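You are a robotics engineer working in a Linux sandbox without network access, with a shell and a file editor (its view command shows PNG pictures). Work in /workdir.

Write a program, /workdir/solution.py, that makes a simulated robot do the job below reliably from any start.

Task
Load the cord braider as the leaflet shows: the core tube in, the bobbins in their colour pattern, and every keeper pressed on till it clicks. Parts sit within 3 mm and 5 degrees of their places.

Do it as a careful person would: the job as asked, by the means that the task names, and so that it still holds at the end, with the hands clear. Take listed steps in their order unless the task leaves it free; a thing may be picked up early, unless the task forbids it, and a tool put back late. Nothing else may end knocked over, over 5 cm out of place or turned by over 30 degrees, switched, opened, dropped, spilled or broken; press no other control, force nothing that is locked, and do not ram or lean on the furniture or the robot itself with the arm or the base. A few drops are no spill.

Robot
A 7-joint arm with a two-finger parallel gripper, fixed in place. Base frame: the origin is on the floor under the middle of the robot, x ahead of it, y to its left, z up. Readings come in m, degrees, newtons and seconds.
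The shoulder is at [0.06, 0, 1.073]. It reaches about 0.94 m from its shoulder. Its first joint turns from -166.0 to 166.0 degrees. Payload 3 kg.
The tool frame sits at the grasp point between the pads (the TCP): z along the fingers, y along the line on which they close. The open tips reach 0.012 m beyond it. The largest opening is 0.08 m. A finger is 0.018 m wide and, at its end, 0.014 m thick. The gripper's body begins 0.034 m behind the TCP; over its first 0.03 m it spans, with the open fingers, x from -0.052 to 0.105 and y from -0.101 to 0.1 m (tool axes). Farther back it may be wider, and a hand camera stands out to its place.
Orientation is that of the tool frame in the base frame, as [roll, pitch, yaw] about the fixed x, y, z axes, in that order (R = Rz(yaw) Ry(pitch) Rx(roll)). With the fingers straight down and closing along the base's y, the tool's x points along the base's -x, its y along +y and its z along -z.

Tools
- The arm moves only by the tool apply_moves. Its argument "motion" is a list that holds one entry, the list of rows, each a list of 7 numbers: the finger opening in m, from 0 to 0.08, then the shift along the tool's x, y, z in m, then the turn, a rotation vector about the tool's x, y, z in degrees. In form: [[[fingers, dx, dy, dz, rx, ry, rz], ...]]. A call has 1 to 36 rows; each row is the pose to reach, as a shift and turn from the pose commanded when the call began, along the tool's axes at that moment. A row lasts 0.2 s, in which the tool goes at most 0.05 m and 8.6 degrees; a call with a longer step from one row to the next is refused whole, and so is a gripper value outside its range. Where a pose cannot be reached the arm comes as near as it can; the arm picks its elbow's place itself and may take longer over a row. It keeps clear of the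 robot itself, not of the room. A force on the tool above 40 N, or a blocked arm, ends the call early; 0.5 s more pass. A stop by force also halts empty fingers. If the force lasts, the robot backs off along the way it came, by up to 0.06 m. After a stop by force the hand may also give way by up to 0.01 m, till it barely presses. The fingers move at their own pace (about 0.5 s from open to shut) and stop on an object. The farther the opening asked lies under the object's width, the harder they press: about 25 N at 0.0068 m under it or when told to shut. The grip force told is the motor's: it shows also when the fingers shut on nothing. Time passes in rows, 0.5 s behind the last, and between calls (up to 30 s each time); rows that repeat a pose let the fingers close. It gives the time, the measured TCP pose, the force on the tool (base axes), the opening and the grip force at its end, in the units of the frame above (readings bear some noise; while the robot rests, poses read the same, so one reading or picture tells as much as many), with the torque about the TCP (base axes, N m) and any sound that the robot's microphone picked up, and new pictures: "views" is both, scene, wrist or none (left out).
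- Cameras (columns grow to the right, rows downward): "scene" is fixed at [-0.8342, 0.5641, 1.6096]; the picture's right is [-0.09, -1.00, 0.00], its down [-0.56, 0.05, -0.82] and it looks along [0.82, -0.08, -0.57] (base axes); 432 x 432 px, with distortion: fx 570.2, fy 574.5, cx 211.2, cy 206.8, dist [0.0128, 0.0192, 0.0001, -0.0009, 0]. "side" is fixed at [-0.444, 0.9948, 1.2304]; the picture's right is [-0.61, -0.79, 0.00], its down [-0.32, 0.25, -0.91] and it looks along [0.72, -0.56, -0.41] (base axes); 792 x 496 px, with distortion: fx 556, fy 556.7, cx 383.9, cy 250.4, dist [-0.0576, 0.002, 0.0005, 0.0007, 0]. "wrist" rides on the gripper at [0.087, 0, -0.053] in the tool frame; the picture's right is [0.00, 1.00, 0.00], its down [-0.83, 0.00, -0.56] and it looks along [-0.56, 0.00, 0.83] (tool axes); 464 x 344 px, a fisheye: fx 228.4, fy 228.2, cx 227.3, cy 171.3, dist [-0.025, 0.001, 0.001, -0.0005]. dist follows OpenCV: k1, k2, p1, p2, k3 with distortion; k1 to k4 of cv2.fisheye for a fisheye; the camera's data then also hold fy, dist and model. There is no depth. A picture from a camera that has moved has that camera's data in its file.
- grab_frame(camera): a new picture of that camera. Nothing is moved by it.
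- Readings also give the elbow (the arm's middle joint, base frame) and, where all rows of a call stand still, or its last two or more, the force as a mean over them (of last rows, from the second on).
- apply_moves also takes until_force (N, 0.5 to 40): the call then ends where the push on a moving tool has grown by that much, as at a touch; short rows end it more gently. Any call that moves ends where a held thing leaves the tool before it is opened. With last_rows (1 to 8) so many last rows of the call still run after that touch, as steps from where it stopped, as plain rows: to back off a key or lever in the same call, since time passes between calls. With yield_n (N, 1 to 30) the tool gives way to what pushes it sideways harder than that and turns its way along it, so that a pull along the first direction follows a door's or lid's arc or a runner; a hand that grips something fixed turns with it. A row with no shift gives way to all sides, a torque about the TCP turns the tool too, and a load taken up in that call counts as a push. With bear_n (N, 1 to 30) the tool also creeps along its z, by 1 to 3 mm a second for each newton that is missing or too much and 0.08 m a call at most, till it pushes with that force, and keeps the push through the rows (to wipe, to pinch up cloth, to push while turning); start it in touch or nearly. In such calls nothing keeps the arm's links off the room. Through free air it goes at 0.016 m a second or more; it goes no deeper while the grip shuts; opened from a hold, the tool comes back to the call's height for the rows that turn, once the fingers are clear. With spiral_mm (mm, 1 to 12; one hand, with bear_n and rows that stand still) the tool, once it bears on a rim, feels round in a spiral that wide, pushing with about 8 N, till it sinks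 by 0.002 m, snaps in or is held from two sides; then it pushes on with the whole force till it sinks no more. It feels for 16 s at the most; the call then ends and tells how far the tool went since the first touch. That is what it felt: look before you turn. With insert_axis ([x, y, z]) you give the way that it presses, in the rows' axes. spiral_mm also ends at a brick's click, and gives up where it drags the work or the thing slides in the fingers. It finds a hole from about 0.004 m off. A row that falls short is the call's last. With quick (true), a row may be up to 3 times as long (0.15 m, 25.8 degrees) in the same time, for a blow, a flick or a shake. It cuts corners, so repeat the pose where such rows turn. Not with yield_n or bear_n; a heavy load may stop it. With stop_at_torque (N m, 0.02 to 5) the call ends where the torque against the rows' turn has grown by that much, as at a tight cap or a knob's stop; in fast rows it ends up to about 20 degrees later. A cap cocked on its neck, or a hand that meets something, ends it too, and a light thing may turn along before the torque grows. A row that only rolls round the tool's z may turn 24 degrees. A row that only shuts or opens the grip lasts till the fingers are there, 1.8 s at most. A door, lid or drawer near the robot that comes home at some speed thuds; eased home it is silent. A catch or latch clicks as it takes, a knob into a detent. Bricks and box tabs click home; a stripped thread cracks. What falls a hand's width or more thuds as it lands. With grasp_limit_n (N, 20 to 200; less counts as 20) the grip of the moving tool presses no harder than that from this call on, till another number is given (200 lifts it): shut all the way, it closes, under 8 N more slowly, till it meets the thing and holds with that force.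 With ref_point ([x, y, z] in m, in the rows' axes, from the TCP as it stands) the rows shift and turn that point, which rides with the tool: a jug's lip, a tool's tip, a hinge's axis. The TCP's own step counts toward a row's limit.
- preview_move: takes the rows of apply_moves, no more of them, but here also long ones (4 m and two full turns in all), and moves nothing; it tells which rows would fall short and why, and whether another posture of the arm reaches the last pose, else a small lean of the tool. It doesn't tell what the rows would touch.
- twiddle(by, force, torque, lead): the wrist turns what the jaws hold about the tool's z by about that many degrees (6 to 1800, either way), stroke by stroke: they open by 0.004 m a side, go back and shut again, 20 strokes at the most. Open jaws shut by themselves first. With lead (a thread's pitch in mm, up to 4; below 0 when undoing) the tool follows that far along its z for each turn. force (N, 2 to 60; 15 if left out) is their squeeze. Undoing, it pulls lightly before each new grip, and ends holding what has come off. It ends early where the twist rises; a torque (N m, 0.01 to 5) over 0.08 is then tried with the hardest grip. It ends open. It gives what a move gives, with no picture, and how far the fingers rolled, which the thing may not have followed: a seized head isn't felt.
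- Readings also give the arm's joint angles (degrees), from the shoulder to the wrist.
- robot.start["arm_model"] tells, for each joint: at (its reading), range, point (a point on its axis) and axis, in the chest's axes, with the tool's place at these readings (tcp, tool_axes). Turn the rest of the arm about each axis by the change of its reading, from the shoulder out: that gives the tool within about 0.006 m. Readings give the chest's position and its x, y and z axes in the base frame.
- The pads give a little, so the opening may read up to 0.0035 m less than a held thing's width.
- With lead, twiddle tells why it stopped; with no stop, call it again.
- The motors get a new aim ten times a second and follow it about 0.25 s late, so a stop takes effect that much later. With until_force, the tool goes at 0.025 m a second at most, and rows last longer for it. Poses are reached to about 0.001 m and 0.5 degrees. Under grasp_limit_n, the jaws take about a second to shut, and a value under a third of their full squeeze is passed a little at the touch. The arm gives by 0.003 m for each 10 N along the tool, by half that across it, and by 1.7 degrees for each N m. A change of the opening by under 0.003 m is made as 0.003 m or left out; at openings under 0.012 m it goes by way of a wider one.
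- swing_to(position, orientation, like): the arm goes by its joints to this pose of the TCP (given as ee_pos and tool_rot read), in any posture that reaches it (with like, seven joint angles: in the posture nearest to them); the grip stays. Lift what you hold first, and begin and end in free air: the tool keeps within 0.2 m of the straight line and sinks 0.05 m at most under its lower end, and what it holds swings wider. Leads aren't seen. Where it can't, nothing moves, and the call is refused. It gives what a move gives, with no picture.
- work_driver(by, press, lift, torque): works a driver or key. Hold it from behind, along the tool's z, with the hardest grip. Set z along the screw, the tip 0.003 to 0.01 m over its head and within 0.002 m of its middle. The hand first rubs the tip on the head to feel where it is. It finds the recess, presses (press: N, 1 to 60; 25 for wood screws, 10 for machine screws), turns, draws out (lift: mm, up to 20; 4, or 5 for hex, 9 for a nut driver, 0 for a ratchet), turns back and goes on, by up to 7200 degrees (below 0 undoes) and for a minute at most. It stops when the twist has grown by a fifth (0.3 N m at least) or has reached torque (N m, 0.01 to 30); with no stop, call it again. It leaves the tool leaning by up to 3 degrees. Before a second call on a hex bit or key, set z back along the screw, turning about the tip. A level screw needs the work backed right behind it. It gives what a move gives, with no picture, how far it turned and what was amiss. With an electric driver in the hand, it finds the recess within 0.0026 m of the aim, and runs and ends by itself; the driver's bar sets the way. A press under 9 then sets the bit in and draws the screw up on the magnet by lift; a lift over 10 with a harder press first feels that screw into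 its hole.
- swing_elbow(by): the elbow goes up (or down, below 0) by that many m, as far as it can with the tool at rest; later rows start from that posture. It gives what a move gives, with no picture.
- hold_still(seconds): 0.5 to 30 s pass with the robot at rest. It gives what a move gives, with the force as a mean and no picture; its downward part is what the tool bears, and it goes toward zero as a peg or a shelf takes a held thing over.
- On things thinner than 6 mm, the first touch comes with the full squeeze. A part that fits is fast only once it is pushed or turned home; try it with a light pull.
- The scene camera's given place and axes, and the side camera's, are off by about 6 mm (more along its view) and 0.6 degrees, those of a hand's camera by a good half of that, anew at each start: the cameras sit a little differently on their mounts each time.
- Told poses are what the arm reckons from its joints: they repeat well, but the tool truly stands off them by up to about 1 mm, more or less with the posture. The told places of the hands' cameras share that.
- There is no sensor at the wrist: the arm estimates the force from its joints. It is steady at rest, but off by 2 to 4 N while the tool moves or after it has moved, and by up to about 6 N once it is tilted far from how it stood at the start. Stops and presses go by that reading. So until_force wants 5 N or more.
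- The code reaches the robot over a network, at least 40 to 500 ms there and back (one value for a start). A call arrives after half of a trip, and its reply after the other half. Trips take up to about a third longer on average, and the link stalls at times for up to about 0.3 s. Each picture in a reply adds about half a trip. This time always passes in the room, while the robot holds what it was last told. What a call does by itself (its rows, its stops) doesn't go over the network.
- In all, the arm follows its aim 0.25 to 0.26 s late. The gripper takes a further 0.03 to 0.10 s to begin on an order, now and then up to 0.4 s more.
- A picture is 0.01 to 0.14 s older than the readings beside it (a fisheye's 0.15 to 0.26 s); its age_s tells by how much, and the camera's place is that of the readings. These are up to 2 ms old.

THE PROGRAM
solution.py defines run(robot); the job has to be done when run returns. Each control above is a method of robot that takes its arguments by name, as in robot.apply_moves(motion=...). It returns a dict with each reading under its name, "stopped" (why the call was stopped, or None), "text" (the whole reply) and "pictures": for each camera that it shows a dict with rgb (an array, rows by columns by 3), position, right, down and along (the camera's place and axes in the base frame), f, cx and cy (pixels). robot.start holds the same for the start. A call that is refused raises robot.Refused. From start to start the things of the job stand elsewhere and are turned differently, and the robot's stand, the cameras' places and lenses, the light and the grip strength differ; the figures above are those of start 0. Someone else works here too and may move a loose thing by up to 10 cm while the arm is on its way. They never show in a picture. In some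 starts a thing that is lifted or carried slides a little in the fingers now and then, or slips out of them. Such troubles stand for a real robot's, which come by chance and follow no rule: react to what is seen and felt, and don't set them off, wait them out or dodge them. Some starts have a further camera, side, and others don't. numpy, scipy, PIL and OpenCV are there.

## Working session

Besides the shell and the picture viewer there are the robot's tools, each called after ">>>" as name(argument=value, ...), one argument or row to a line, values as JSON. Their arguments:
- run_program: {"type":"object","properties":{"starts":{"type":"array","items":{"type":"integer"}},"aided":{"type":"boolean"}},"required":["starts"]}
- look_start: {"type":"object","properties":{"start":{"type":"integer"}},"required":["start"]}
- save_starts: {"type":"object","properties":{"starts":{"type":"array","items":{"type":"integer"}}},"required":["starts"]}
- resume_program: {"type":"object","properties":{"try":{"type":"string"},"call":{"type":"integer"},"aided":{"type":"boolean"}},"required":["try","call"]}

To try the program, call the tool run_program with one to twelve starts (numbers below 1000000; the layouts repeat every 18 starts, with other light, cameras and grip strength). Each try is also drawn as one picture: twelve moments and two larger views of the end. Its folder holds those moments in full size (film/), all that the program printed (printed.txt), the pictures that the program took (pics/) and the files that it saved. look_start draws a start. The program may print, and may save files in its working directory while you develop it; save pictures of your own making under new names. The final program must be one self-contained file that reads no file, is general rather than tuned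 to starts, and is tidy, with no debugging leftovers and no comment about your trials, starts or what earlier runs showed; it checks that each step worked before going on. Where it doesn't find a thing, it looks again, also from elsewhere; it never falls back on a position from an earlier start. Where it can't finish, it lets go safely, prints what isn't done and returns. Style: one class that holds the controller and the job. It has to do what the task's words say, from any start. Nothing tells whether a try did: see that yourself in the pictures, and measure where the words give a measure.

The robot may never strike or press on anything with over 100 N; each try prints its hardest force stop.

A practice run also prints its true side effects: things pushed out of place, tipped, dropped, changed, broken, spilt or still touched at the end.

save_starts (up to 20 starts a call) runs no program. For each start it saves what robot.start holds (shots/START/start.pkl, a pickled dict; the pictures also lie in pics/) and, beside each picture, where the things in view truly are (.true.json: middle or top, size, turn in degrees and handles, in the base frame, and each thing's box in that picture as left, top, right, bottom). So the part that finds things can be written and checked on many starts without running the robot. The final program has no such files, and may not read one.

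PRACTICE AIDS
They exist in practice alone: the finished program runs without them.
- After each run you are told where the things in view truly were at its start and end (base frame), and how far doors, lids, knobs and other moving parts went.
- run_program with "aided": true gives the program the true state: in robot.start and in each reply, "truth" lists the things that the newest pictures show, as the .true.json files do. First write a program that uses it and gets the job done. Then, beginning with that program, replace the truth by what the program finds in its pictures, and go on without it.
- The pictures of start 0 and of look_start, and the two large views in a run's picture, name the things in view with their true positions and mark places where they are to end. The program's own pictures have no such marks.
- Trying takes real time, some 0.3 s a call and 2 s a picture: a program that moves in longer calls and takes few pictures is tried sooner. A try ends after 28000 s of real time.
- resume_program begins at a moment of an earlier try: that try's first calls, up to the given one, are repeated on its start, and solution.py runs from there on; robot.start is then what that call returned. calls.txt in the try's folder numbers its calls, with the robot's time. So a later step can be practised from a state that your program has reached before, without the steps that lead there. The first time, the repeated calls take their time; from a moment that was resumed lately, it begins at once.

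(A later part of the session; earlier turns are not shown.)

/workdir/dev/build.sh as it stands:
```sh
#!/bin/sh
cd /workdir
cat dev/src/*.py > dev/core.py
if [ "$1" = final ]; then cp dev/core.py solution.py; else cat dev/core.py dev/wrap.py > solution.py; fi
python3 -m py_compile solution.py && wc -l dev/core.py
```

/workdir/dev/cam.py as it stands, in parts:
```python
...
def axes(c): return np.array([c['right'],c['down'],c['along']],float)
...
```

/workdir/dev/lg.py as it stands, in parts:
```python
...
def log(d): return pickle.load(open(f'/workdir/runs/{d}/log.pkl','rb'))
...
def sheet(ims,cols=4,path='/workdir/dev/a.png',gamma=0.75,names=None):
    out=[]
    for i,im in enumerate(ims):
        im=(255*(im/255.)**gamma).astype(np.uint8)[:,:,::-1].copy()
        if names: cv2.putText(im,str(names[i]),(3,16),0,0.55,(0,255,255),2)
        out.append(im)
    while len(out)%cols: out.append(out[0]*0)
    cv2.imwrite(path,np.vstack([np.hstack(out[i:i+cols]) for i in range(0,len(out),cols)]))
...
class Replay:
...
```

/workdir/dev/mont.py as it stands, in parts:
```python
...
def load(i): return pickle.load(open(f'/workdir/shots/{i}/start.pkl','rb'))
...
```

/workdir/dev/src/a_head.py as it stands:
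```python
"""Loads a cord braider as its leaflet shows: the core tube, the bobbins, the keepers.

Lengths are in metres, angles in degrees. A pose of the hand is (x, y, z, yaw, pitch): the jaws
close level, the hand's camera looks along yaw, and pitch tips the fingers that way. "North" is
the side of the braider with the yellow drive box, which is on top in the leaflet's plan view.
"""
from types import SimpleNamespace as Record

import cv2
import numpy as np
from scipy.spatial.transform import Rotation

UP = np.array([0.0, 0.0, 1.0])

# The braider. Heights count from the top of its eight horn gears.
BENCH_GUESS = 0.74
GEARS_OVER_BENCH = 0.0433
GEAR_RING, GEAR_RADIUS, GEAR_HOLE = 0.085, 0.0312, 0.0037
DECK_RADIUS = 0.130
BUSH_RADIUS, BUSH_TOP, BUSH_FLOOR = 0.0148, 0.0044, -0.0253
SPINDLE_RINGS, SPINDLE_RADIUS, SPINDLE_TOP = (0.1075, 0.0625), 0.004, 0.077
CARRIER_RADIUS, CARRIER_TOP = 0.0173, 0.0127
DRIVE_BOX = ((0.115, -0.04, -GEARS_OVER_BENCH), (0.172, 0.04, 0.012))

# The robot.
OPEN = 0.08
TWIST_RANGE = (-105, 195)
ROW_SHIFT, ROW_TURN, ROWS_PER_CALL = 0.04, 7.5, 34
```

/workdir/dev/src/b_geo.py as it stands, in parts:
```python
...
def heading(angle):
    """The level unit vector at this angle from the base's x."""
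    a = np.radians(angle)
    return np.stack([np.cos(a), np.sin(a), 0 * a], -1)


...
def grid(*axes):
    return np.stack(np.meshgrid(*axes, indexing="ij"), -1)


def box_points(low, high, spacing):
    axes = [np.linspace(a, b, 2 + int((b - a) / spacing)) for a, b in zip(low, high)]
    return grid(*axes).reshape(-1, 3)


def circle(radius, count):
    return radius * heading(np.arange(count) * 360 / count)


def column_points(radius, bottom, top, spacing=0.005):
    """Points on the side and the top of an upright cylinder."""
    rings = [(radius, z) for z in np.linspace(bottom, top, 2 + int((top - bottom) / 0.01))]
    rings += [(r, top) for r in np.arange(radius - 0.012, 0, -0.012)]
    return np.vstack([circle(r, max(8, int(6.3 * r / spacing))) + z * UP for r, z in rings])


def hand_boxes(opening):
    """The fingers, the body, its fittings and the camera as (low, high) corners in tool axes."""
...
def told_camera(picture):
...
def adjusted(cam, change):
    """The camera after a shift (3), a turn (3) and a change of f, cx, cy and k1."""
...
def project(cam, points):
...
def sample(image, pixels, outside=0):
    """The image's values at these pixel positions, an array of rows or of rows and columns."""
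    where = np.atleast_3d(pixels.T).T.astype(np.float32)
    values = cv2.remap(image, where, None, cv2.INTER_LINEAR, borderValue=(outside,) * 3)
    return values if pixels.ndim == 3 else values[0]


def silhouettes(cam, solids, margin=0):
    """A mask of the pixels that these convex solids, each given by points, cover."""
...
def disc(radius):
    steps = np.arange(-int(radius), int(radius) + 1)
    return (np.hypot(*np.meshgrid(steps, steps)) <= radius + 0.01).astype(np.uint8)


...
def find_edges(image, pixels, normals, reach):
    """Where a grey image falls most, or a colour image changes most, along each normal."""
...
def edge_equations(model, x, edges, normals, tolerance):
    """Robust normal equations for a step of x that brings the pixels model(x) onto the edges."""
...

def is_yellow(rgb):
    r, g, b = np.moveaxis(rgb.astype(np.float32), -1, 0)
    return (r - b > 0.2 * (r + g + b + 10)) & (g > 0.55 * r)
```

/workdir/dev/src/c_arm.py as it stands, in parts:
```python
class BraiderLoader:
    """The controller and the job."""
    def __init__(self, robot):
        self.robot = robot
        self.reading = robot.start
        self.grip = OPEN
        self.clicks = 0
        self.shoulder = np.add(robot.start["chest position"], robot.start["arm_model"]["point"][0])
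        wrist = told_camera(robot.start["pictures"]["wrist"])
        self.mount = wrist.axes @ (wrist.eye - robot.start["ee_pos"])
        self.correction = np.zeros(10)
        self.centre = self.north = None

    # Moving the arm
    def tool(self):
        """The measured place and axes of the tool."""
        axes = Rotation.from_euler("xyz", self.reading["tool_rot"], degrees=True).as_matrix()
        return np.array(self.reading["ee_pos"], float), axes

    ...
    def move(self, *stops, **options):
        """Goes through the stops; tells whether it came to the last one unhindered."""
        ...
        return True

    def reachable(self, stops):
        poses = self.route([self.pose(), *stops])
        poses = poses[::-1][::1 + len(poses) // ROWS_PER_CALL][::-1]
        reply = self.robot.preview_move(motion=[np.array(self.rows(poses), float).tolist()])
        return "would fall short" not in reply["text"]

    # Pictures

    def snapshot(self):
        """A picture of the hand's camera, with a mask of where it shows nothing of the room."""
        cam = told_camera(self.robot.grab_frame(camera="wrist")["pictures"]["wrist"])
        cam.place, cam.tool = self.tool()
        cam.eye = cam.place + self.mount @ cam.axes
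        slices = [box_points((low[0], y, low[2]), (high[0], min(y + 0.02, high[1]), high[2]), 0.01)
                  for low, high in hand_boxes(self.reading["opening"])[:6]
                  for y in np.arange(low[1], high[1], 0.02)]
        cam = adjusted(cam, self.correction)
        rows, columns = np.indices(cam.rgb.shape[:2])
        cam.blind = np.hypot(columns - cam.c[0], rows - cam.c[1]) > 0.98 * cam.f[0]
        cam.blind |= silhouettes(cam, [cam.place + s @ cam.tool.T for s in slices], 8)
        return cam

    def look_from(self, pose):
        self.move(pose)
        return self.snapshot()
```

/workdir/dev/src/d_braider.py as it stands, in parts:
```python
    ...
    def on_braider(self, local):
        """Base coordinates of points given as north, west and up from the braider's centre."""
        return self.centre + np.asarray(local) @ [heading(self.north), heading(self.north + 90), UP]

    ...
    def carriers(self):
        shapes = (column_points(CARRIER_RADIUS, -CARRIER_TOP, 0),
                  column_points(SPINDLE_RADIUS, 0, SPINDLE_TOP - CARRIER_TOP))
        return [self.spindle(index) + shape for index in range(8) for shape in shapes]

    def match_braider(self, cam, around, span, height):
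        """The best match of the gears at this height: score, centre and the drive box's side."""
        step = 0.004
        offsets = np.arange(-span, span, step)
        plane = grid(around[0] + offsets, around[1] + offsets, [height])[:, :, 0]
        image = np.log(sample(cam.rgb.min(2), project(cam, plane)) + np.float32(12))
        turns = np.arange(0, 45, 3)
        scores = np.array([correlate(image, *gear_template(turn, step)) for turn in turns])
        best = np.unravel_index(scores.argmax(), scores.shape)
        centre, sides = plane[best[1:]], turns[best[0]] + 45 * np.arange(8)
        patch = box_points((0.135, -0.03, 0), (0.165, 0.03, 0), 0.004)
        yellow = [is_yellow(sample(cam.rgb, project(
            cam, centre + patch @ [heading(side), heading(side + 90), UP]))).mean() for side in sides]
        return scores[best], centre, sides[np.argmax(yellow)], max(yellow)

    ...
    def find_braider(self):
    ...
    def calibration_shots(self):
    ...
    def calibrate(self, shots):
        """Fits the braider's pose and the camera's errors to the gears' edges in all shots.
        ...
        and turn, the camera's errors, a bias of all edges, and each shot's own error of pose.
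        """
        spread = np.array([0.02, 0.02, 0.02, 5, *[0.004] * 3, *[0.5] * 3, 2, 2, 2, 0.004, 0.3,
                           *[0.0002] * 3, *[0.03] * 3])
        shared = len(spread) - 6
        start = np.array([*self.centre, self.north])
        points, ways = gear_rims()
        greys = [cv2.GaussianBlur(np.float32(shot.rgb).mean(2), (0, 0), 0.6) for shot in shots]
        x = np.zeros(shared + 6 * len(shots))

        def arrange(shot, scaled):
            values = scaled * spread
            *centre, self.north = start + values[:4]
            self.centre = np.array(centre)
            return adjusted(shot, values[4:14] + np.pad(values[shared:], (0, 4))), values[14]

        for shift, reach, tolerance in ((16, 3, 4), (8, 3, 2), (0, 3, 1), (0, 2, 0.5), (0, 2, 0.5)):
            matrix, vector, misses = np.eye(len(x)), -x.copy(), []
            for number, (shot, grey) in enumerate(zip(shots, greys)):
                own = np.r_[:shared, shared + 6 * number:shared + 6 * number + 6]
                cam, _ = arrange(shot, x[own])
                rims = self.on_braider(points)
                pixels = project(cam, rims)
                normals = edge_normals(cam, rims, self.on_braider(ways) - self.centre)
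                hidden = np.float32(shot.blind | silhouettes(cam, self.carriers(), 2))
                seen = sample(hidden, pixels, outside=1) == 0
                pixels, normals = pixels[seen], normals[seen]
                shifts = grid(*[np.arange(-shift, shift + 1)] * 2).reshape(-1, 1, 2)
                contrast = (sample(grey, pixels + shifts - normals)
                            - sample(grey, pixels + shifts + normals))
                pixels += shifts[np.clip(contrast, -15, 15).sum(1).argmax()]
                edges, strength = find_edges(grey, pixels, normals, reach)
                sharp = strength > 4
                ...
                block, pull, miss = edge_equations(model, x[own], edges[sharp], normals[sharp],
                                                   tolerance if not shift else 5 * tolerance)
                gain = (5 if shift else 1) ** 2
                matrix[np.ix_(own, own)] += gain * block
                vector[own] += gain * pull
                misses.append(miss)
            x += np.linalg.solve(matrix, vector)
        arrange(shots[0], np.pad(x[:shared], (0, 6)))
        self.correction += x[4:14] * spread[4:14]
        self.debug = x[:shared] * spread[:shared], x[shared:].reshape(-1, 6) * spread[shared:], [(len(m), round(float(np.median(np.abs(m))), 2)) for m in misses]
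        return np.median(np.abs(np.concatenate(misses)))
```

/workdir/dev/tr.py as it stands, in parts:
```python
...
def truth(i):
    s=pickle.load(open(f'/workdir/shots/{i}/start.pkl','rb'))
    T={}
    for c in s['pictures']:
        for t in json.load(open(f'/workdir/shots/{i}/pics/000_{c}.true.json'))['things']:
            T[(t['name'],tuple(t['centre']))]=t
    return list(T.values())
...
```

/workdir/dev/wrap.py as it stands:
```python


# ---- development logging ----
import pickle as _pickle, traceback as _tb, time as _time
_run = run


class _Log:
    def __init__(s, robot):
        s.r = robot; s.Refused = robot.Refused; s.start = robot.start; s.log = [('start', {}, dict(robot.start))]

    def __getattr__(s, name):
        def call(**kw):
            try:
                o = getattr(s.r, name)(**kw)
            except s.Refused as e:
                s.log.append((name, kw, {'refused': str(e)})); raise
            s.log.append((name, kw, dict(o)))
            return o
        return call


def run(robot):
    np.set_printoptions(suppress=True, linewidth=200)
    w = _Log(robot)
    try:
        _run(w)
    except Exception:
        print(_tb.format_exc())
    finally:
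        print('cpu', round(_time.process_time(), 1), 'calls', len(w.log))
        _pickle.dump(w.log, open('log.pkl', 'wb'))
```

View /workdir/dev/a.png

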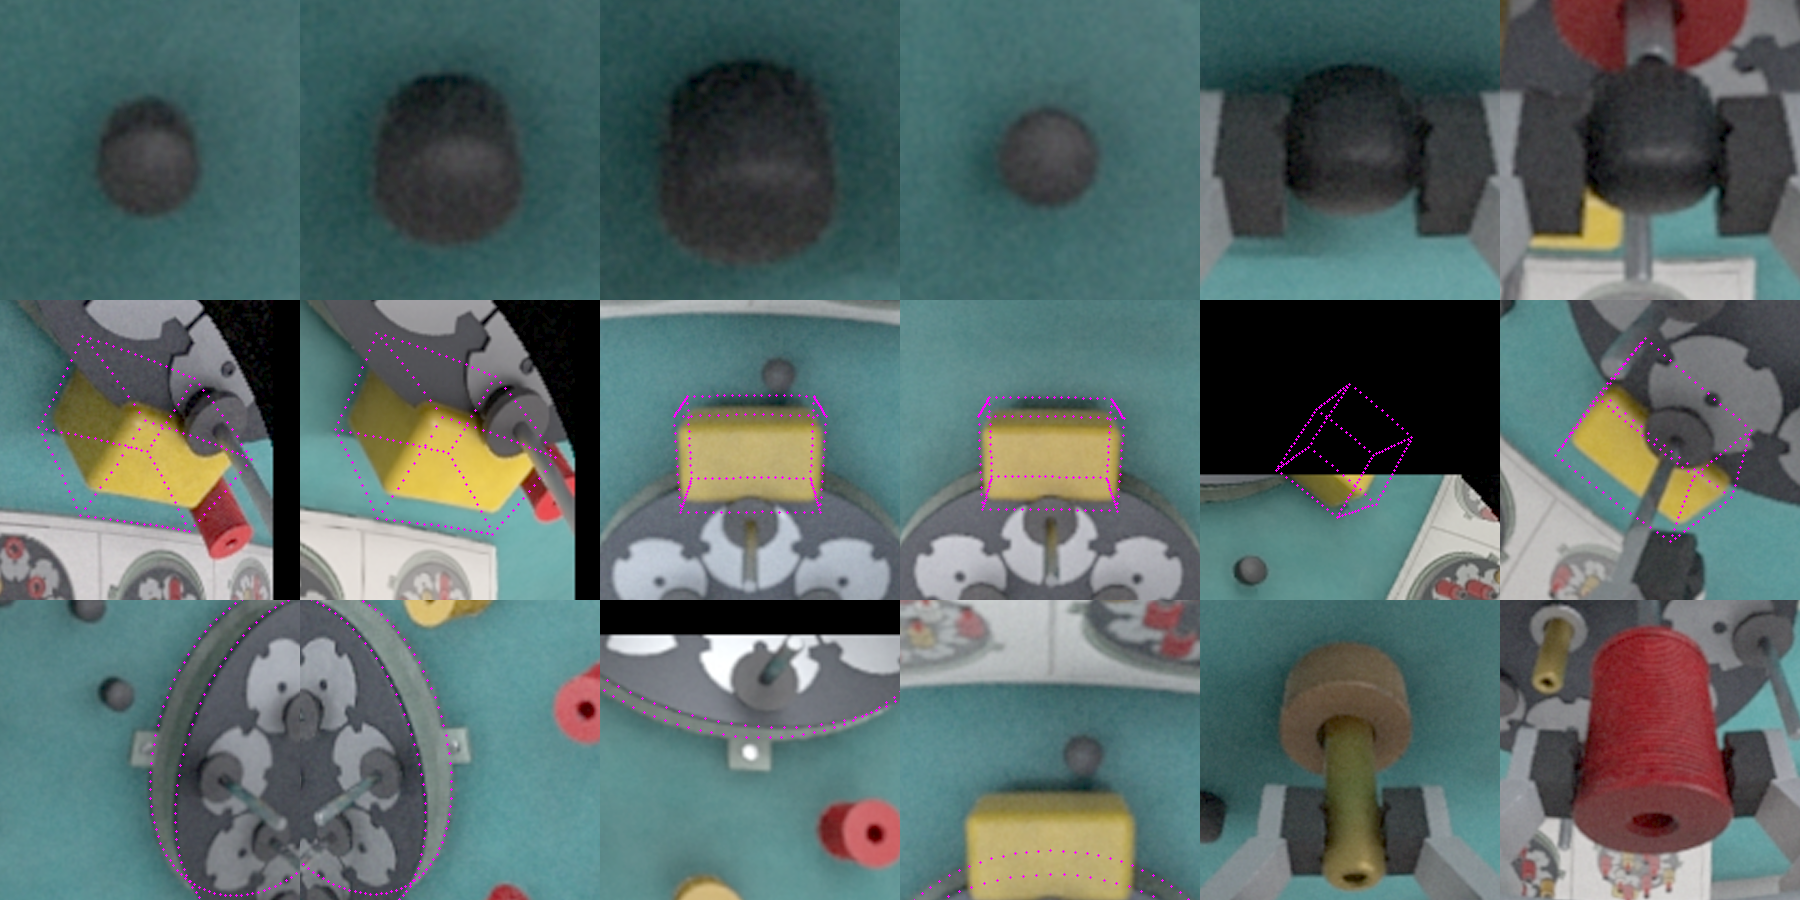

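```bash
cd /workdir/dev/src
python3 - <<'E'
s=open('a_head.py').read()
s=s.replace('''# The robot.
''','''# What a pixel shows.
OTHER, BENCH, RED, YELLOW, WOOD, GREY, BLIND = range(7)

# The loose things: label of their pixels, radius, length and rounding of their upper edge.
KINDS = {
    "tube": Record(label=YELLOW, radius=0.007, length=0.070, rounding=0.001),
    "holder": Record(label=WOOD, radius=0.020, length=0.020, rounding=0.001),
    "red": Record(label=RED, radius=0.018, length=0.052, rounding=0.0005),
    "gold": Record(label=YELLOW, radius=0.018, length=0.052, rounding=0.0005),
    "white": Record(label=GREY, radius=0.018, length=0.052, rounding=0.0005),
    "keeper": Record(label=GREY, radius=0.0103, length=0.017, rounding=0.002),
}
BOBBINS = ("red", "gold", "white")

# The robot.
''')
open('a_head.py','w').write(s)
s=open('b_geo.py').read()
s=s[:s.index('def is_yellow')]+'''def chroma(rgb):
    """Red over green and green over blue, as shares of the brightness."""
    r, g, b = np.moveaxis(np.float32(rgb), -1, 0)
    return np.stack([r - g, g - b], -1) / (r + g + b + 40)[..., None]


def labelled(rgb, bench_chroma=None):
    shares = chroma(rgb)
    red, yellow = np.moveaxis(shares, -1, 0)
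    labels = np.full(red.shape, OTHER, np.uint8)
    labels[(np.abs(red) < 0.1) & (np.abs(yellow) < 0.06)] = GREY
    labels[red > 0.1] = RED
    labels[(red > 0.05) & (yellow > 0.3 * red + 0.015)] = WOOD
    labels[(yellow > 0.06) & (yellow > 1.25 * red) & (red > -0.1)] = YELLOW
    if bench_chroma is not None:
        labels[np.linalg.norm(shares - bench_chroma, axis=-1) < 0.075] = BENCH
    return labels


def labels_at(cam, points):
    return labels_under(cam, project(cam, points))


def labels_under(cam, pixels):
    columns, rows = np.moveaxis(np.round(pixels).astype(int), -1, 0)
    height, width = cam.labels.shape
    inside = (rows >= 0) & (rows < height) & (columns >= 0) & (columns < width)
    return np.where(inside, cam.labels[rows % height, columns % width], BLIND)


def share(labels, *wanted):
    """How much of what can be seen here bears one of the wanted labels."""
    return np.isin(labels, wanted).sum() / max(1, (labels != BLIND).sum())


def part_points(kind, middle, axis=UP, shrink=0.0):
    """Points on the rims of a part, whose hull is its shape."""
    shape = KINDS[kind]
    radius, half, cut = shape.radius - shrink, shape.length / 2 - shrink, shape.rounding
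    rings = ((radius, -half), (radius, half - cut), (radius - cut, half))
    return middle + np.vstack([circle(r, 32) + z * UP for r, z in rings]) @ axes_along(axis)


def axes_along(axis):
    side = np.cross(axis, [0.6, 0.6, 0.53])
    side /= np.linalg.norm(side)
    return np.array([side, np.cross(axis, side), axis])


def outline(cam, points, count=60):
    """Evenly spaced points on a convex solid's outline, and the outward normals in the picture."""
    pixels = project(cam, points)
    hull = cv2.convexHull(np.float32(pixels), returnPoints=False)[:, 0]
    loop = np.append(hull, hull[0])
    run = np.append(0, np.cumsum(np.linalg.norm(np.diff(pixels[loop], axis=0), axis=1)))
    stations = np.linspace(0, run[-1], count, endpoint=False)
    rim = np.stack([np.interp(stations, run, column) for column in points[loop].T], 1)
    pixels = project(cam, rim)
    along = np.roll(pixels, -1, 0) - np.roll(pixels, 1, 0)
    return rim, along[:, ::-1] * [1, -1] / (np.linalg.norm(along, axis=1)[:, None] + 1e-9)


def fit_outline(cam, kind, middle, axis, shifts, turns=(), reaches=(3, 2, 2)):
    """Moves a part along the given shifts and turns until its outline lies on edges.

    Each shift and turn is as long as that error is likely to be. Gives the part with the share of
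    its outline that lies on an edge, and the labels just inside and just outside of it.
    """
    shifts, turns = np.reshape(shifts, (-1, 3)), np.reshape(turns, (-1, 3))

    def placed(x):
        turn = Rotation.from_rotvec(x[len(shifts):] @ turns, degrees=True).as_matrix()
        return middle + x[:len(shifts)] @ shifts, turn

    x = np.zeros(len(shifts) + len(turns))
    for reach in reaches:
        place, turn = placed(x)
        rim, normals = outline(cam, part_points(kind, place, turn @ axis))
        own = (rim - place) @ turn

        def model(x):
            place, turn = placed(x)
            return project(cam, place + own[sharp] @ turn.T)

        pixels = project(cam, rim)
        inside, outside = (labels_under(cam, pixels + side * normals) for side in (-2.5, 2.5))
        edges, strength = find_edges(cam.contrast, pixels, normals, reach)
        seen = (inside != BLIND) & (outside != BLIND)
        sharp = seen & (strength > 4)
        matrix, vector, miss = edge_equations(model, x, edges[sharp], normals[sharp], reach / 3)
        x += np.linalg.solve(matrix + np.eye(len(x)), vector - x)
    place, turn = placed(x)
    return Record(kind=kind, middle=place, axis=turn @ axis, seen=seen.mean(), inside=inside,
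                  outside=outside, support=(np.abs(miss) < 0.9).sum() / max(1, seen.sum()))

'''
open('b_geo.py','w').write(s)
s=open('c_arm.py').read()
s=s[:s.index('    # Pictures')]+'''    # Pictures

    def snapshot(self):
        """A picture of the hand's camera, with the state of the hand."""
        shot = told_camera(self.robot.grab_frame(camera="wrist")["pictures"]["wrist"])
        shot.place, shot.tool = self.tool()
        shot.eye = shot.place + self.mount @ shot.axes
        shot.opening = self.reading["opening"]
        return shot

    def look_from(self, pose):
        self.move(pose)
        return self.snapshot()

    def developed(self, shot, hiding=()):
        """A shot with the camera corrected and its pixels labelled; solids may hide some."""
        cam = adjusted(shot, self.correction)
        smooth = cv2.GaussianBlur(np.float32(cam.rgb), (0, 0), 0.7)
        cam.contrast = smooth @ np.float32([[1, 0, 0.2], [-1, 1, 0.2], [0, -1, 0.2]])
        cam.labels = labelled(smooth, self.bench_chroma)
        hand = [box_points((low[0], y, low[2]), (high[0], min(y + 0.02, high[1]), high[2]), 0.01)
                for low, high in hand_boxes(shot.opening)[:6]
                for y in np.arange(low[1], high[1], 0.02)]
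        rows, columns = np.indices(cam.labels.shape)
        cam.labels[np.hypot(columns - cam.c[0], rows - cam.c[1]) > cam.f[0]] = BLIND
        cam.labels[silhouettes(cam, [cam.place + points @ cam.tool.T for points in hand], 6)] = BLIND
        cam.labels[silhouettes(cam, hiding, 1)] = BLIND
        return cam

'''
s=s.replace("        self.centre = self.north = None\n","        self.centre = self.north = self.bench = self.bench_chroma = None\n        self.parts = []\n")
open('c_arm.py','w').write(s)
s=open('d_braider.py').read()
s=s.replace('''        yellow = [is_yellow(sample(cam.rgb, project(
            cam, centre + patch @ [heading(side), heading(side + 90), UP]))).mean() for side in sides]
''','''        patches = np.array([centre + patch @ [heading(a), heading(a + 90), UP] for a in sides])
        yellow = (labelled(sample(cam.rgb, project(cam, patches))) == YELLOW).mean(1)
''')
s=s.replace("shot.blind | silhouettes(cam, self.carriers(), 2)","blind | silhouettes(cam, self.carriers(), 2)")
s=s.replace("for number, (shot, grey) in enumerate(zip(shots, greys)):","for number, (shot, grey, blind) in enumerate(zip(shots, greys, blinds)):")
s=s.replace("        x = np.zeros(shared + 6","        blinds = [self.developed(shot).labels == BLIND for shot in shots]\n        x = np.zeros(shared + 6")
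s=s.replace("        self.correction += x[4:14] * spread[4:14]\n","        self.correction = x[4:14] * spread[4:14]\n        self.bench = self.centre[2] - GEARS_OVER_BENCH\n")
open('d_braider.py','w').write(s)
E
cat > e_parts.py <<'E'
    # Keeping track of the loose parts

    def braider_solids(self):
        body = [column_points(DECK_RADIUS, -GEARS_OVER_BENCH, 0), box_points(*DRIVE_BOX, 0.004)]
        body += [box_points(*lug, 0.005) for lug in LUGS]
        return [self.on_braider(points) for points in body] + self.carriers()

    def learn_bench_colour(self, shots):
        ring = self.on_braider(circle(0.17, 90) - GEARS_OVER_BENCH * UP)
        colours = []
        for cam in (self.developed(shot, self.braider_solids()) for shot in shots):
            colours.append(sample(cam.rgb, project(cam, ring))[labels_at(cam, ring) != BLIND])
        self.bench_chroma = np.median(chroma(np.vstack(colours)), 0)

    def standing_candidates(self, cam):
        """Places where a part's colour fills its upper and lower end, with the bench all round."""
        step = 0.0025
        offsets = np.arange(-1, 1, step / 1.3 / (cam.eye[2] - self.bench)) * 1.3 * (cam.eye[2] - self.bench)
        floor = grid(cam.place[0] + offsets, cam.place[1] + offsets, [self.bench])[:, :, 0]
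        layers = {}
        for kind, shape in KINDS.items():
            core = np.float32(disc(shape.radius / step - 0.5))
            ring = np.float32(disc(shape.radius / step + 3))
            ring -= np.pad(disc(shape.radius / step + 1), 2)
            filled = around = 0
            for height in (shape.length / 2 if kind == "tube" else 0, shape.length):
                if height not in layers:
                    layers[height] = labels_at(cam, floor + height * UP)
                own, bench = (np.float32(layers[height] == x) for x in (shape.label, BENCH))
                filled += cv2.filter2D(own - bench, -1, core / core.sum() / 2)
                around += cv2.filter2D(bench, -1, ring / ring.sum() / 2)
            score = filled + around
            peaks = (score == cv2.dilate(score, core.astype(np.uint8))) & (filled > 0.5)
            for foot in floor[peaks & (around > 0.2)]:
                yield kind, foot + shape.length / 2 * UP

    def believable(self, cam, part):
        """Whether a fitted outline has the part's colour within it and the bench outside."""
        shape = KINDS[part.kind]
        inside, outside = [shape.label], [BENCH]
        if part.kind == "holder":
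            inside.append(YELLOW)
        if part.kind == "tube":
            outside.append(WOOD)
        if shape.label == GREY:
            core, around = (sample(cam.contrast, project(cam, outline(
                cam, part_points(part.kind, part.middle, part.axis, shrink))[0]))[:, 2]
                for shrink in (0.004, -0.008))
            if (np.median(core) > 0.95 * np.median(around)) != (part.kind == "white"):
                return False
        return (part.seen > 0.65 and part.support > 0.55 and share(part.inside, *inside) > 0.65
                and share(part.outside, *outside) > 0.4)

    def detect(self, cam):
        """The parts that stand on the bench in this picture."""
        found, candidates = [], list(self.standing_candidates(cam))
        for kind, middle in candidates:
            part = fit_outline(cam, kind, middle, UP, 0.01 * np.eye(3)[:2])
            if self.believable(cam, part):
                part.range = np.linalg.norm(part.middle - cam.eye)
                found.append(part)
                if kind == "holder":
                    rise = (KINDS["tube"].length - KINDS["holder"].length) / 2
                    candidates.append(("tube", part.middle + rise * UP))
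        return found

E
sed -i 's/^DRIVE_BOX = .*/DRIVE_BOX = ((0.115, -0.04, -GEARS_OVER_BENCH), (0.165, 0.04, 0.0))\nLUGS = [((-0.011, y, -GEARS_OVER_BENCH), (0.011, y + 0.022, -0.035)) for y in (-0.152, 0.13)]/' a_head.py
../build.sh; cd /workdir
cat > dev/mkshots.py <<'E'
import sys; sys.path.insert(0,'/workdir/dev')
from lg import *; from core import *; from tr import truth
out={}
for s in range(12):
    L=log(f'011_start{s}'); r=Replay(L); j=BraiderLoader(r)
    j.find_braider(); sh=j.calibration_shots(); j.calibrate(sh); j.learn_bench_colour(sh)
    shots=[]
    for i,(n,k,o) in enumerate(L):
        if n=='grab_frame':
            j.reading=L[i-1][2]; r.i=i; shots.append(j.snapshot())
    print(s,j.centre,j.bench_chroma)
    j.robot=None
    out[s]=dict(job=vars(j),shots=shots,truth=truth(s),start=L[0][2])
pickle.dump(out,open('/workdir/dev/shots.pkl','wb'))
E
python3 dev/mkshots.py
cat >> dev/lg.py <<'E'
def job(d):
    from core import BraiderLoader
    j=BraiderLoader(type('R',(),{'start':d['start']})); vars(j).update(d['job']); return j
KN={'red bobbin':'red','gold bobbin':'gold','white bobbin':'white','brass core tube':'tube','bobbin keeper':'keeper'}
E
cat > dev/t4.py <<'E'
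import sys; sys.path.insert(0,'/workdir/dev')
from lg import *; from core import *; import time
D=pickle.load(open('/workdir/dev/shots.pkl','rb'))
E={}
for s,d in D.items():
    j=job(d); T=[(KN[t['name']],np.array(t['centre'])) for t in d['truth']]; T+=[('holder',c) for k,c in T if k=='tube']
    cnt=np.zeros(len(T),int); extra=[]; t0=time.time()
    for n,sh in enumerate(d['shots']):
        cam=j.developed(sh,j.braider_solids())
        for p in j.detect(cam):
            dd=[np.linalg.norm((c-p.middle)[:2]) if k==p.kind else 9 for k,c in T]; i=np.argmin(dd)
            if dd[i]<0.012: cnt[i]+=1; E.setdefault(p.kind,[]).append((dd[i],p.range,p.support))
            else: extra.append((p.kind,n,((p.middle-j.centre)@np.array([heading(j.north),heading(j.north+90)]).T).round(2).tolist()))
    ex={}
    for k,n,q in extra: ex.setdefault((k,round(q[0]*25)/25,round(q[1]*25)/25),[]).append(n)
    print(s,round(time.time()-t0,1),' '.join(f'{k[0]}{c}' for (k,_),c in zip(T,cnt)),ex)
for k,v in E.items():
    v=np.array(v); print(k,len(v),'err mm',np.percentile(v[:,0]*1e3,[50,90,99,100]).round(1),'near',np.percentile(v[v[:,1]<0.3,0]*1e3,[50,90,100]).round(1),'support',np.percentile(v[:,2],[10,50]).round(2))
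E
python3 dev/t4.py
```

```text
624 dev/core.py
0 [0.3029042  0.47197011 0.78400662] [-0.17216118 -0.0037594 ]
1 [0.30205839 0.5419669  0.78358711] [-0.16949731 -0.01486989]
2 [0.26635244 0.50769923 0.78299129] [-0.17596567  0.01244813]
3 [0.64767066 0.16990052 0.78349944] [-0.1732852  -0.00980392]
4 [0.44399362 0.3302586  0.78332901] [-0.18446602 -0.01706485]
5 [0.30212949 0.47123463 0.78267914] [-0.17437722  0.00371747]
6 [0.59685647 0.1199772  0.78285939] [-0.17777778 -0.01167315]
7 [ 0.40062731 -0.23061817  0.78309861] [-0.17010309  0.0037037 ]
8 [0.59694849 0.06981685 0.7832831 ] [-0.1609756  0.       ]
9 [0.40730279 0.43643073 0.78292454] [-0.16718267  0.00395257]
10 [0.3723389  0.47175076 0.78311201] [-0.16438356 -0.00358423]
11 [0.44367978 0.40185878 0.78265477] [-0.16788378  0.        ]
0 3.4 r8 g4 r11 w8 r5 r9 g6 r10 t11 k6 k2 k1 k2 k2 k2 k6 h6 {('keeper', -0.08, -0.16): [0, 2, 4, 6, 7, 8, 11, 14], ('white', 0.28, 0.12): [3], ('tube', -0.08, 0.36): [6], ('tube', 0.08, 0.4): [11], ('tube', 0.08, 0.44): [17]}
1 3.6 r10 g9 r4 w8 r12 r11 g10 r3 t13 k3 k10 k3 k2 k1 k1 k2 h7 {('tube', 0.16, 0.24): [0], ('tube', -0.12, 0.16): [3], ('keeper', 0.08, -0.24): [13], ('tube', -0.08, 0.2): [17], ('white', 0.24, 0.32): [17]}
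2 3.6 r12 g11 r9 w6 r6 r10 g11 r4 t8 k7 k1 k1 k2 k2 k6 k2 h2 {('tube', 0.12, 0.28): [0, 0, 16], ('tube', 0.16, 0.2): [0], ('tube', 0.16, 0.16): [0, 3, 6], ('keeper', 0.16, -0.12): [0, 4, 5, 6, 9, 10, 13, 15], ('tube', 0.08, -0.32): [1, 1, 1, 3, 3, 10, 11], ('tube', 0.08, 0.28): [3], ('tube', 0.12, 0.24): [16]}
3 3.5 r2 g12 r9 w5 r10 r7 g10 r9 t10 k3 k2 k2 k5 k4 k2 k8 h4 {('tube', -0.12, -0.08): [0, 1, 10], ('tube', 0.16, 0.08): [0, 0, 0, 0, 3], ('tube', 0.08, -0.32): [3, 4], ('keeper', -0.08, -0.2): [11, 13, 14], ('tube', 0.2, 0.08): [15]}
4 3.9 r9 g10 r9 w12 r10 r8 g9 r3 t5 k2 k5 k1 k1 k3 k1 k4 h0 {('tube', -0.04, 0.16): [0], ('tube', 0.16, 0.24): [0, 0, 9], ('keeper', 0.12, -0.16): [12, 13], ('keeper', 0.08, 0.6): [16]}
5 3.4 r13 g12 r5 w8 r12 r9 g9 r2 t10 k6 k4 k2 k2 k4 k2 k2 h2 {('tube', 0.04, 0.24): [0], ('tube', -0.16, -0.08): [0], ('tube', 0.08, -0.32): [4], ('keeper', 0.0, -0.2): [4, 6, 8, 13, 14], ('tube', 0.04, 0.2): [6, 6]}
6 3.5 r2 g8 r10 w8 r10 r7 g8 r11 t9 k1 k5 k3 k3 k3 k8 k4 h2 {('keeper', 0.16, -0.08): [4, 7, 8, 10, 12, 13, 15], ('tube', 0.08, -0.32): [11], ('tube', -0.08, 0.16): [16], ('tube', 0.08, 0.32): [17, 17]}
7 3.1 r7 g2 r9 w5 r10 r7 g12 r8 t12 k6 k7 k5 k5 k2 k3 k6 h7 {('keeper', 0.2, 0.08): [0, 1, 8, 9, 9, 15], ('tube', 0.08, -0.32): [3, 4], ('tube', -0.08, 0.2): [17], ('tube', -0.04, 0.2): [17]}
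8 3.4 r7 g10 r7 w9 r11 r9 g3 r11 t5 k7 k1 k4 k2 k3 k1 k2 h8 {('tube', -0.08, 0.12): [0, 16], ('tube', -0.08, 0.16): [8, 17], ('keeper', 0.04, -0.24): [13, 14], ('tube', 0.04, 0.4): [17], ('tube', 0.08, 0.4): [17]}
9 3.6 r10 g9 r2 w12 r8 r8 g10 r12 t15 k3 k3 k1 k3 k2 k5 k1 h6 {('tube', -0.16, 0.08): [0, 6], ('tube', 0.16, 0.28): [0, 0, 0, 16], ('tube', -0.12, 0.12): [1], ('tube', 0.08, -0.32): [3], ('tube', -0.12, 0.08): [6], ('keeper', 0.16, -0.12): [12, 13, 15]}
10 3.6 r2 g10 r11 w9 r7 r8 g5 r11 t10 k6 k7 k3 k2 k8 k7 k5 h8 {('tube', 0.16, 0.2): [0, 11], ('tube', 0.16, 0.16): [0], ('keeper', 0.08, -0.16): [0, 2, 4, 5, 6, 6, 8, 9, 10, 13, 15], ('tube', 0.08, -0.32): [2, 3, 11], ('tube', 0.0, 0.4): [5]}
11 3.3 r8 g11 r8 w5 r3 r4 g13 r10 t13 k2 k2 k2 k2 k6 k1 k5 h7 {('tube', 0.12, 0.16): [0, 0], ('keeper', 0.08, -0.2): [0, 4, 5, 6, 13, 14], ('white', 0.32, 0.08): [3], ('tube', 0.08, 0.16): [6], ('keeper', 0.04, -0.2): [9], ('tube', 0.0, 0.24): [16]}
red 479 err mm [1.1 2.5 4.2 5.4] near [1.2 2.1 3.1] support [0.9 1. ]
white 95 err mm [1.1 2.8 4.4 4.9] near [1.5 1.8 1.9] support [0.95 0.98]
tube 121 err mm [ 1.5  3.7 11.6 11.6] near [2.3 2.3 2.3] support [0.58 0.65]
holder 59 err mm [1.9 3.  3.4 3.5] near [2.5 2.5 2.5] support [0.88 0.93]
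gold 214 err mm [1.3 2.7 3.5 4.2] near [1.3 1.9 2.7] support [0.93 1.  ]
keeper 286 err mm [1.1 2.  3.6 3.8] near [1.5 3.  3.8] support [0.98 1.  ]
```

```bash
cd /workdir; cat > dev/t5.py <<'E'
import sys; sys.path.insert(0,'/workdir/dev')
from lg import *; from core import *; import time
D=pickle.load(open('/workdir/dev/shots.pkl','rb'))
PAL=np.array([(255,0,255),(0,110,110),(255,0,0),(255,255,0),(150,90,30),(200,200,200),(0,0,0)],np.uint8)
ims=[]
for s,k in ((4,13),(8,14),(4,15),(11,16)):
    d=D[s]; j=job(d); cam=j.developed(d['shots'][k],j.braider_solids())
    im=PAL[cam.labels]
    for p in j.detect(cam):
        cv2.polylines(im,[np.round(project(cam,outline(cam,part_points(p.kind,p.middle))[0])).astype(np.int32)],True,(0,0,255),1)
    ims+=[cam.rgb,im]
sheet(ims,4)
# shape fits
from scipy.optimize import least_squares
for kind in ('keeper','red','gold','white','holder'):
  R=[]
  for s,d in D.items():
    j=job(d); obs=[]
    for sh in d['shots'][1:]:
        cam=j.developed(sh,j.braider_solids())
        for p in j.detect(cam):
            if p.kind==kind and p.range<0.33:
                rim,n=outline(cam,part_points(kind,p.middle)); px=project(cam,rim); e,st=find_edges(cam.contrast,px,n,2)
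                ok=(st>4)&(p.outside==BENCH); loc=rim-p.middle; rad=loc*[1,1,0]/np.linalg.norm(loc[:,:2],axis=1)[:,None]
                f=lambda dv:((project(cam,rim+dv*1e-3)-px)*n).sum(1)[ok]
                top=np.clip(loc[:,2:]/KINDS[kind].length+.5,0,1)
                A=np.c_[f(np.array([1,0,0])),f(np.array([0,1,0]))]; B=np.c_[f(rad*top),f(rad*(1-top)),f(UP*top),np.ones(ok.sum())]; r=((e-px)*n).sum(1)[ok]
                Q=np.eye(len(A))-A@np.linalg.pinv(A); obs.append(np.c_[Q@B,Q@r])
    if obs: R.append(np.vstack(obs))
  M=np.vstack(R); x=least_squares(lambda x:M[:,:4]@x-M[:,4],np.zeros(4),loss='soft_l1',f_scale=.3).x; print(kind,len(M),'rtop rbot h biaspx',x.round(2), 'mean',np.median(M[:,4]).round(2))
E
python3 dev/t5.py
```

```text
keeper 5782 rtop rbot h biaspx [ 0.26  0.05 -0.83 -0.23] mean -0.2
red 5894 rtop rbot h biaspx [-0.17 -0.51  0.72 -0.12] mean -0.22
gold 2654 rtop rbot h biaspx [-0.18 -0.37  0.93 -0.16] mean -0.16
white 556 rtop rbot h biaspx [-0.08 -0.07  0.54 -0.06] mean -0.03
holder 48 rtop rbot h biaspx [ 0.19  0.27  2.75 -0.18] mean 0.3
```

View /workdir/dev/a.png

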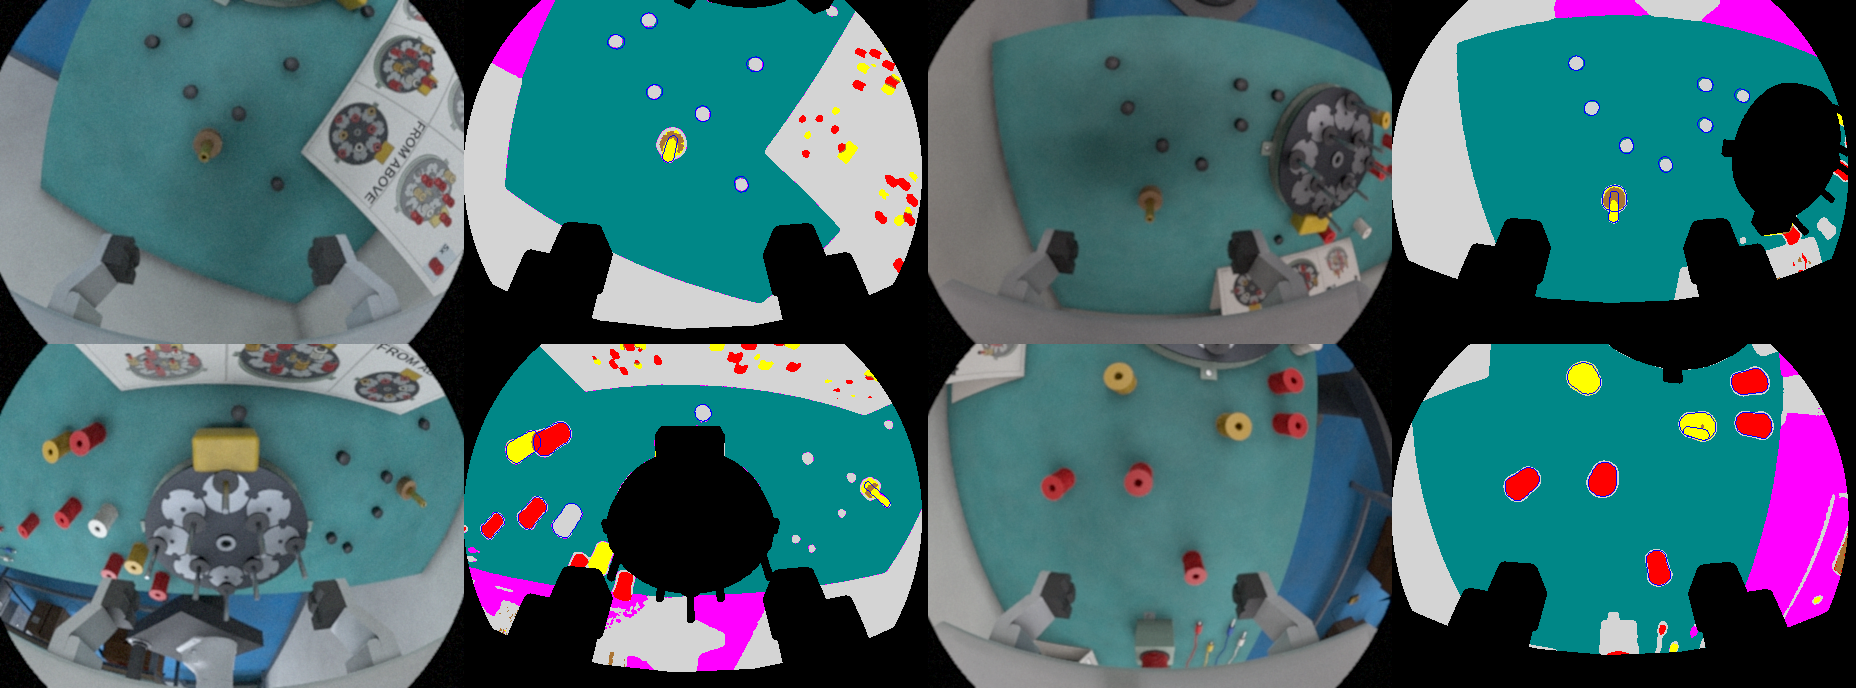

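```bash
cd /workdir/dev/src
cat > f_leaflet.py <<'E'
    # Reading the leaflet

    def leaflet_foot(self, cam, side):
        """The straight line on this side of the braider at which the bench goes out of sight."""
        step = 0.0025
        local = grid(np.arange(0.18, 0.46, step), np.arange(-0.35, 0.35, 2 * step))
        floor = self.centre + local @ [heading(side), heading(side + 90)] - GEARS_OVER_BENCH * UP
        labels = labels_at(cam, floor)
        depth = int(0.06 / step)
        beyond = np.lib.stride_tricks.sliding_window_view(labels[1:], depth, axis=0)
        starts = (labels[:-depth] == BENCH) & (beyond != BENCH).all(2) & (beyond[..., 0] == GREY)
        points = floor[:-depth][starts & (starts.cumsum(0) == 1)]
        best = np.zeros(len(points), bool)
        for facing in heading(side + np.arange(-30, 30.1, 0.5)) if len(points) else ():
            near = np.abs((points @ facing)[:, None] - points @ facing) < 0.003
            best = max(best, near[near.sum(1).argmax()], key=np.sum)
        if best.sum() < 30:
            return None
        middle = points[best].mean(0)
        right = np.linalg.svd(points[best] - middle)[2][0]
        right *= np.sign(right @ heading(side - 90))
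        up = np.cos(np.radians(SHEET_LEAN)) * UP + np.sin(np.radians(SHEET_LEAN)) * np.cross(UP, right)
        return Record(origin=middle, axes=np.array([right, up]), ends=((points[best] - middle) @ right))

E
sed -i 's/^# What a pixel shows./# The leaflet, an A3 sheet that leans back on the bench.\nSHEET_SIZE, SHEET_LEAN = (0.42, 0.297), 26\n\n# What a pixel shows./' a_head.py
../build.sh; cd /workdir
cat > dev/t6.py <<'E'
import sys; sys.path.insert(0,'/workdir/dev')
from lg import *; from core import *; import time
D=pickle.load(open('/workdir/dev/shots.pkl','rb'))
ims=[]
for s,d in D.items():
    j=job(d); cam=j.developed(d['shots'][11],j.braider_solids())
    L=j.leaflet_foot(cam,j.north)
    e=L.origin+L.ends.max()*L.axes[0]
    print(s,((e-j.centre)@np.array([heading(j.north),heading(j.north+90)]).T).round(3),round(np.degrees(np.arctan2(L.axes[0,1],L.axes[0,0]))+90-j.north,1),len(L.ends),np.ptp(L.ends).round(3))
    for k in (11,12):
        cam=j.developed(d['shots'][k])
        P=e+grid(np.arange(0.15,-0.01,-0.0007),np.arange(-0.16,0.01,0.0007))[...,::-1]@L.axes
        ims.append(sample(cam.rgb,project(cam,P)))
sheet(ims,8)
E
python3 dev/t6.py
```

```text
651 dev/core.py
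0 [ 0.258 -0.295] -1.5 80 0.42
1 [ 0.233 -0.105] 0.0 63 0.425
2 [ 0.242 -0.265] 1.2 73 0.425
3 [ 0.247 -0.245] -1.9 70 0.42
4 [ 0.22  -0.275] -1.2 61 0.415
5 [ 0.193 -0.255] -9.8 74 0.416
6 [ 0.256 -0.23 ] 2.1 75 0.415
7 [ 0.243 -0.24 ] -365.6 80 0.417
8 [ 0.282 -0.185] 4.7 70 0.421
9 [ 0.207 -0.275] -4.6 73 0.421
10 [ 0.197 -0.265] -4.5 62 0.417
11 [ 0.278 -0.3  ] -0.8 81 0.42
```

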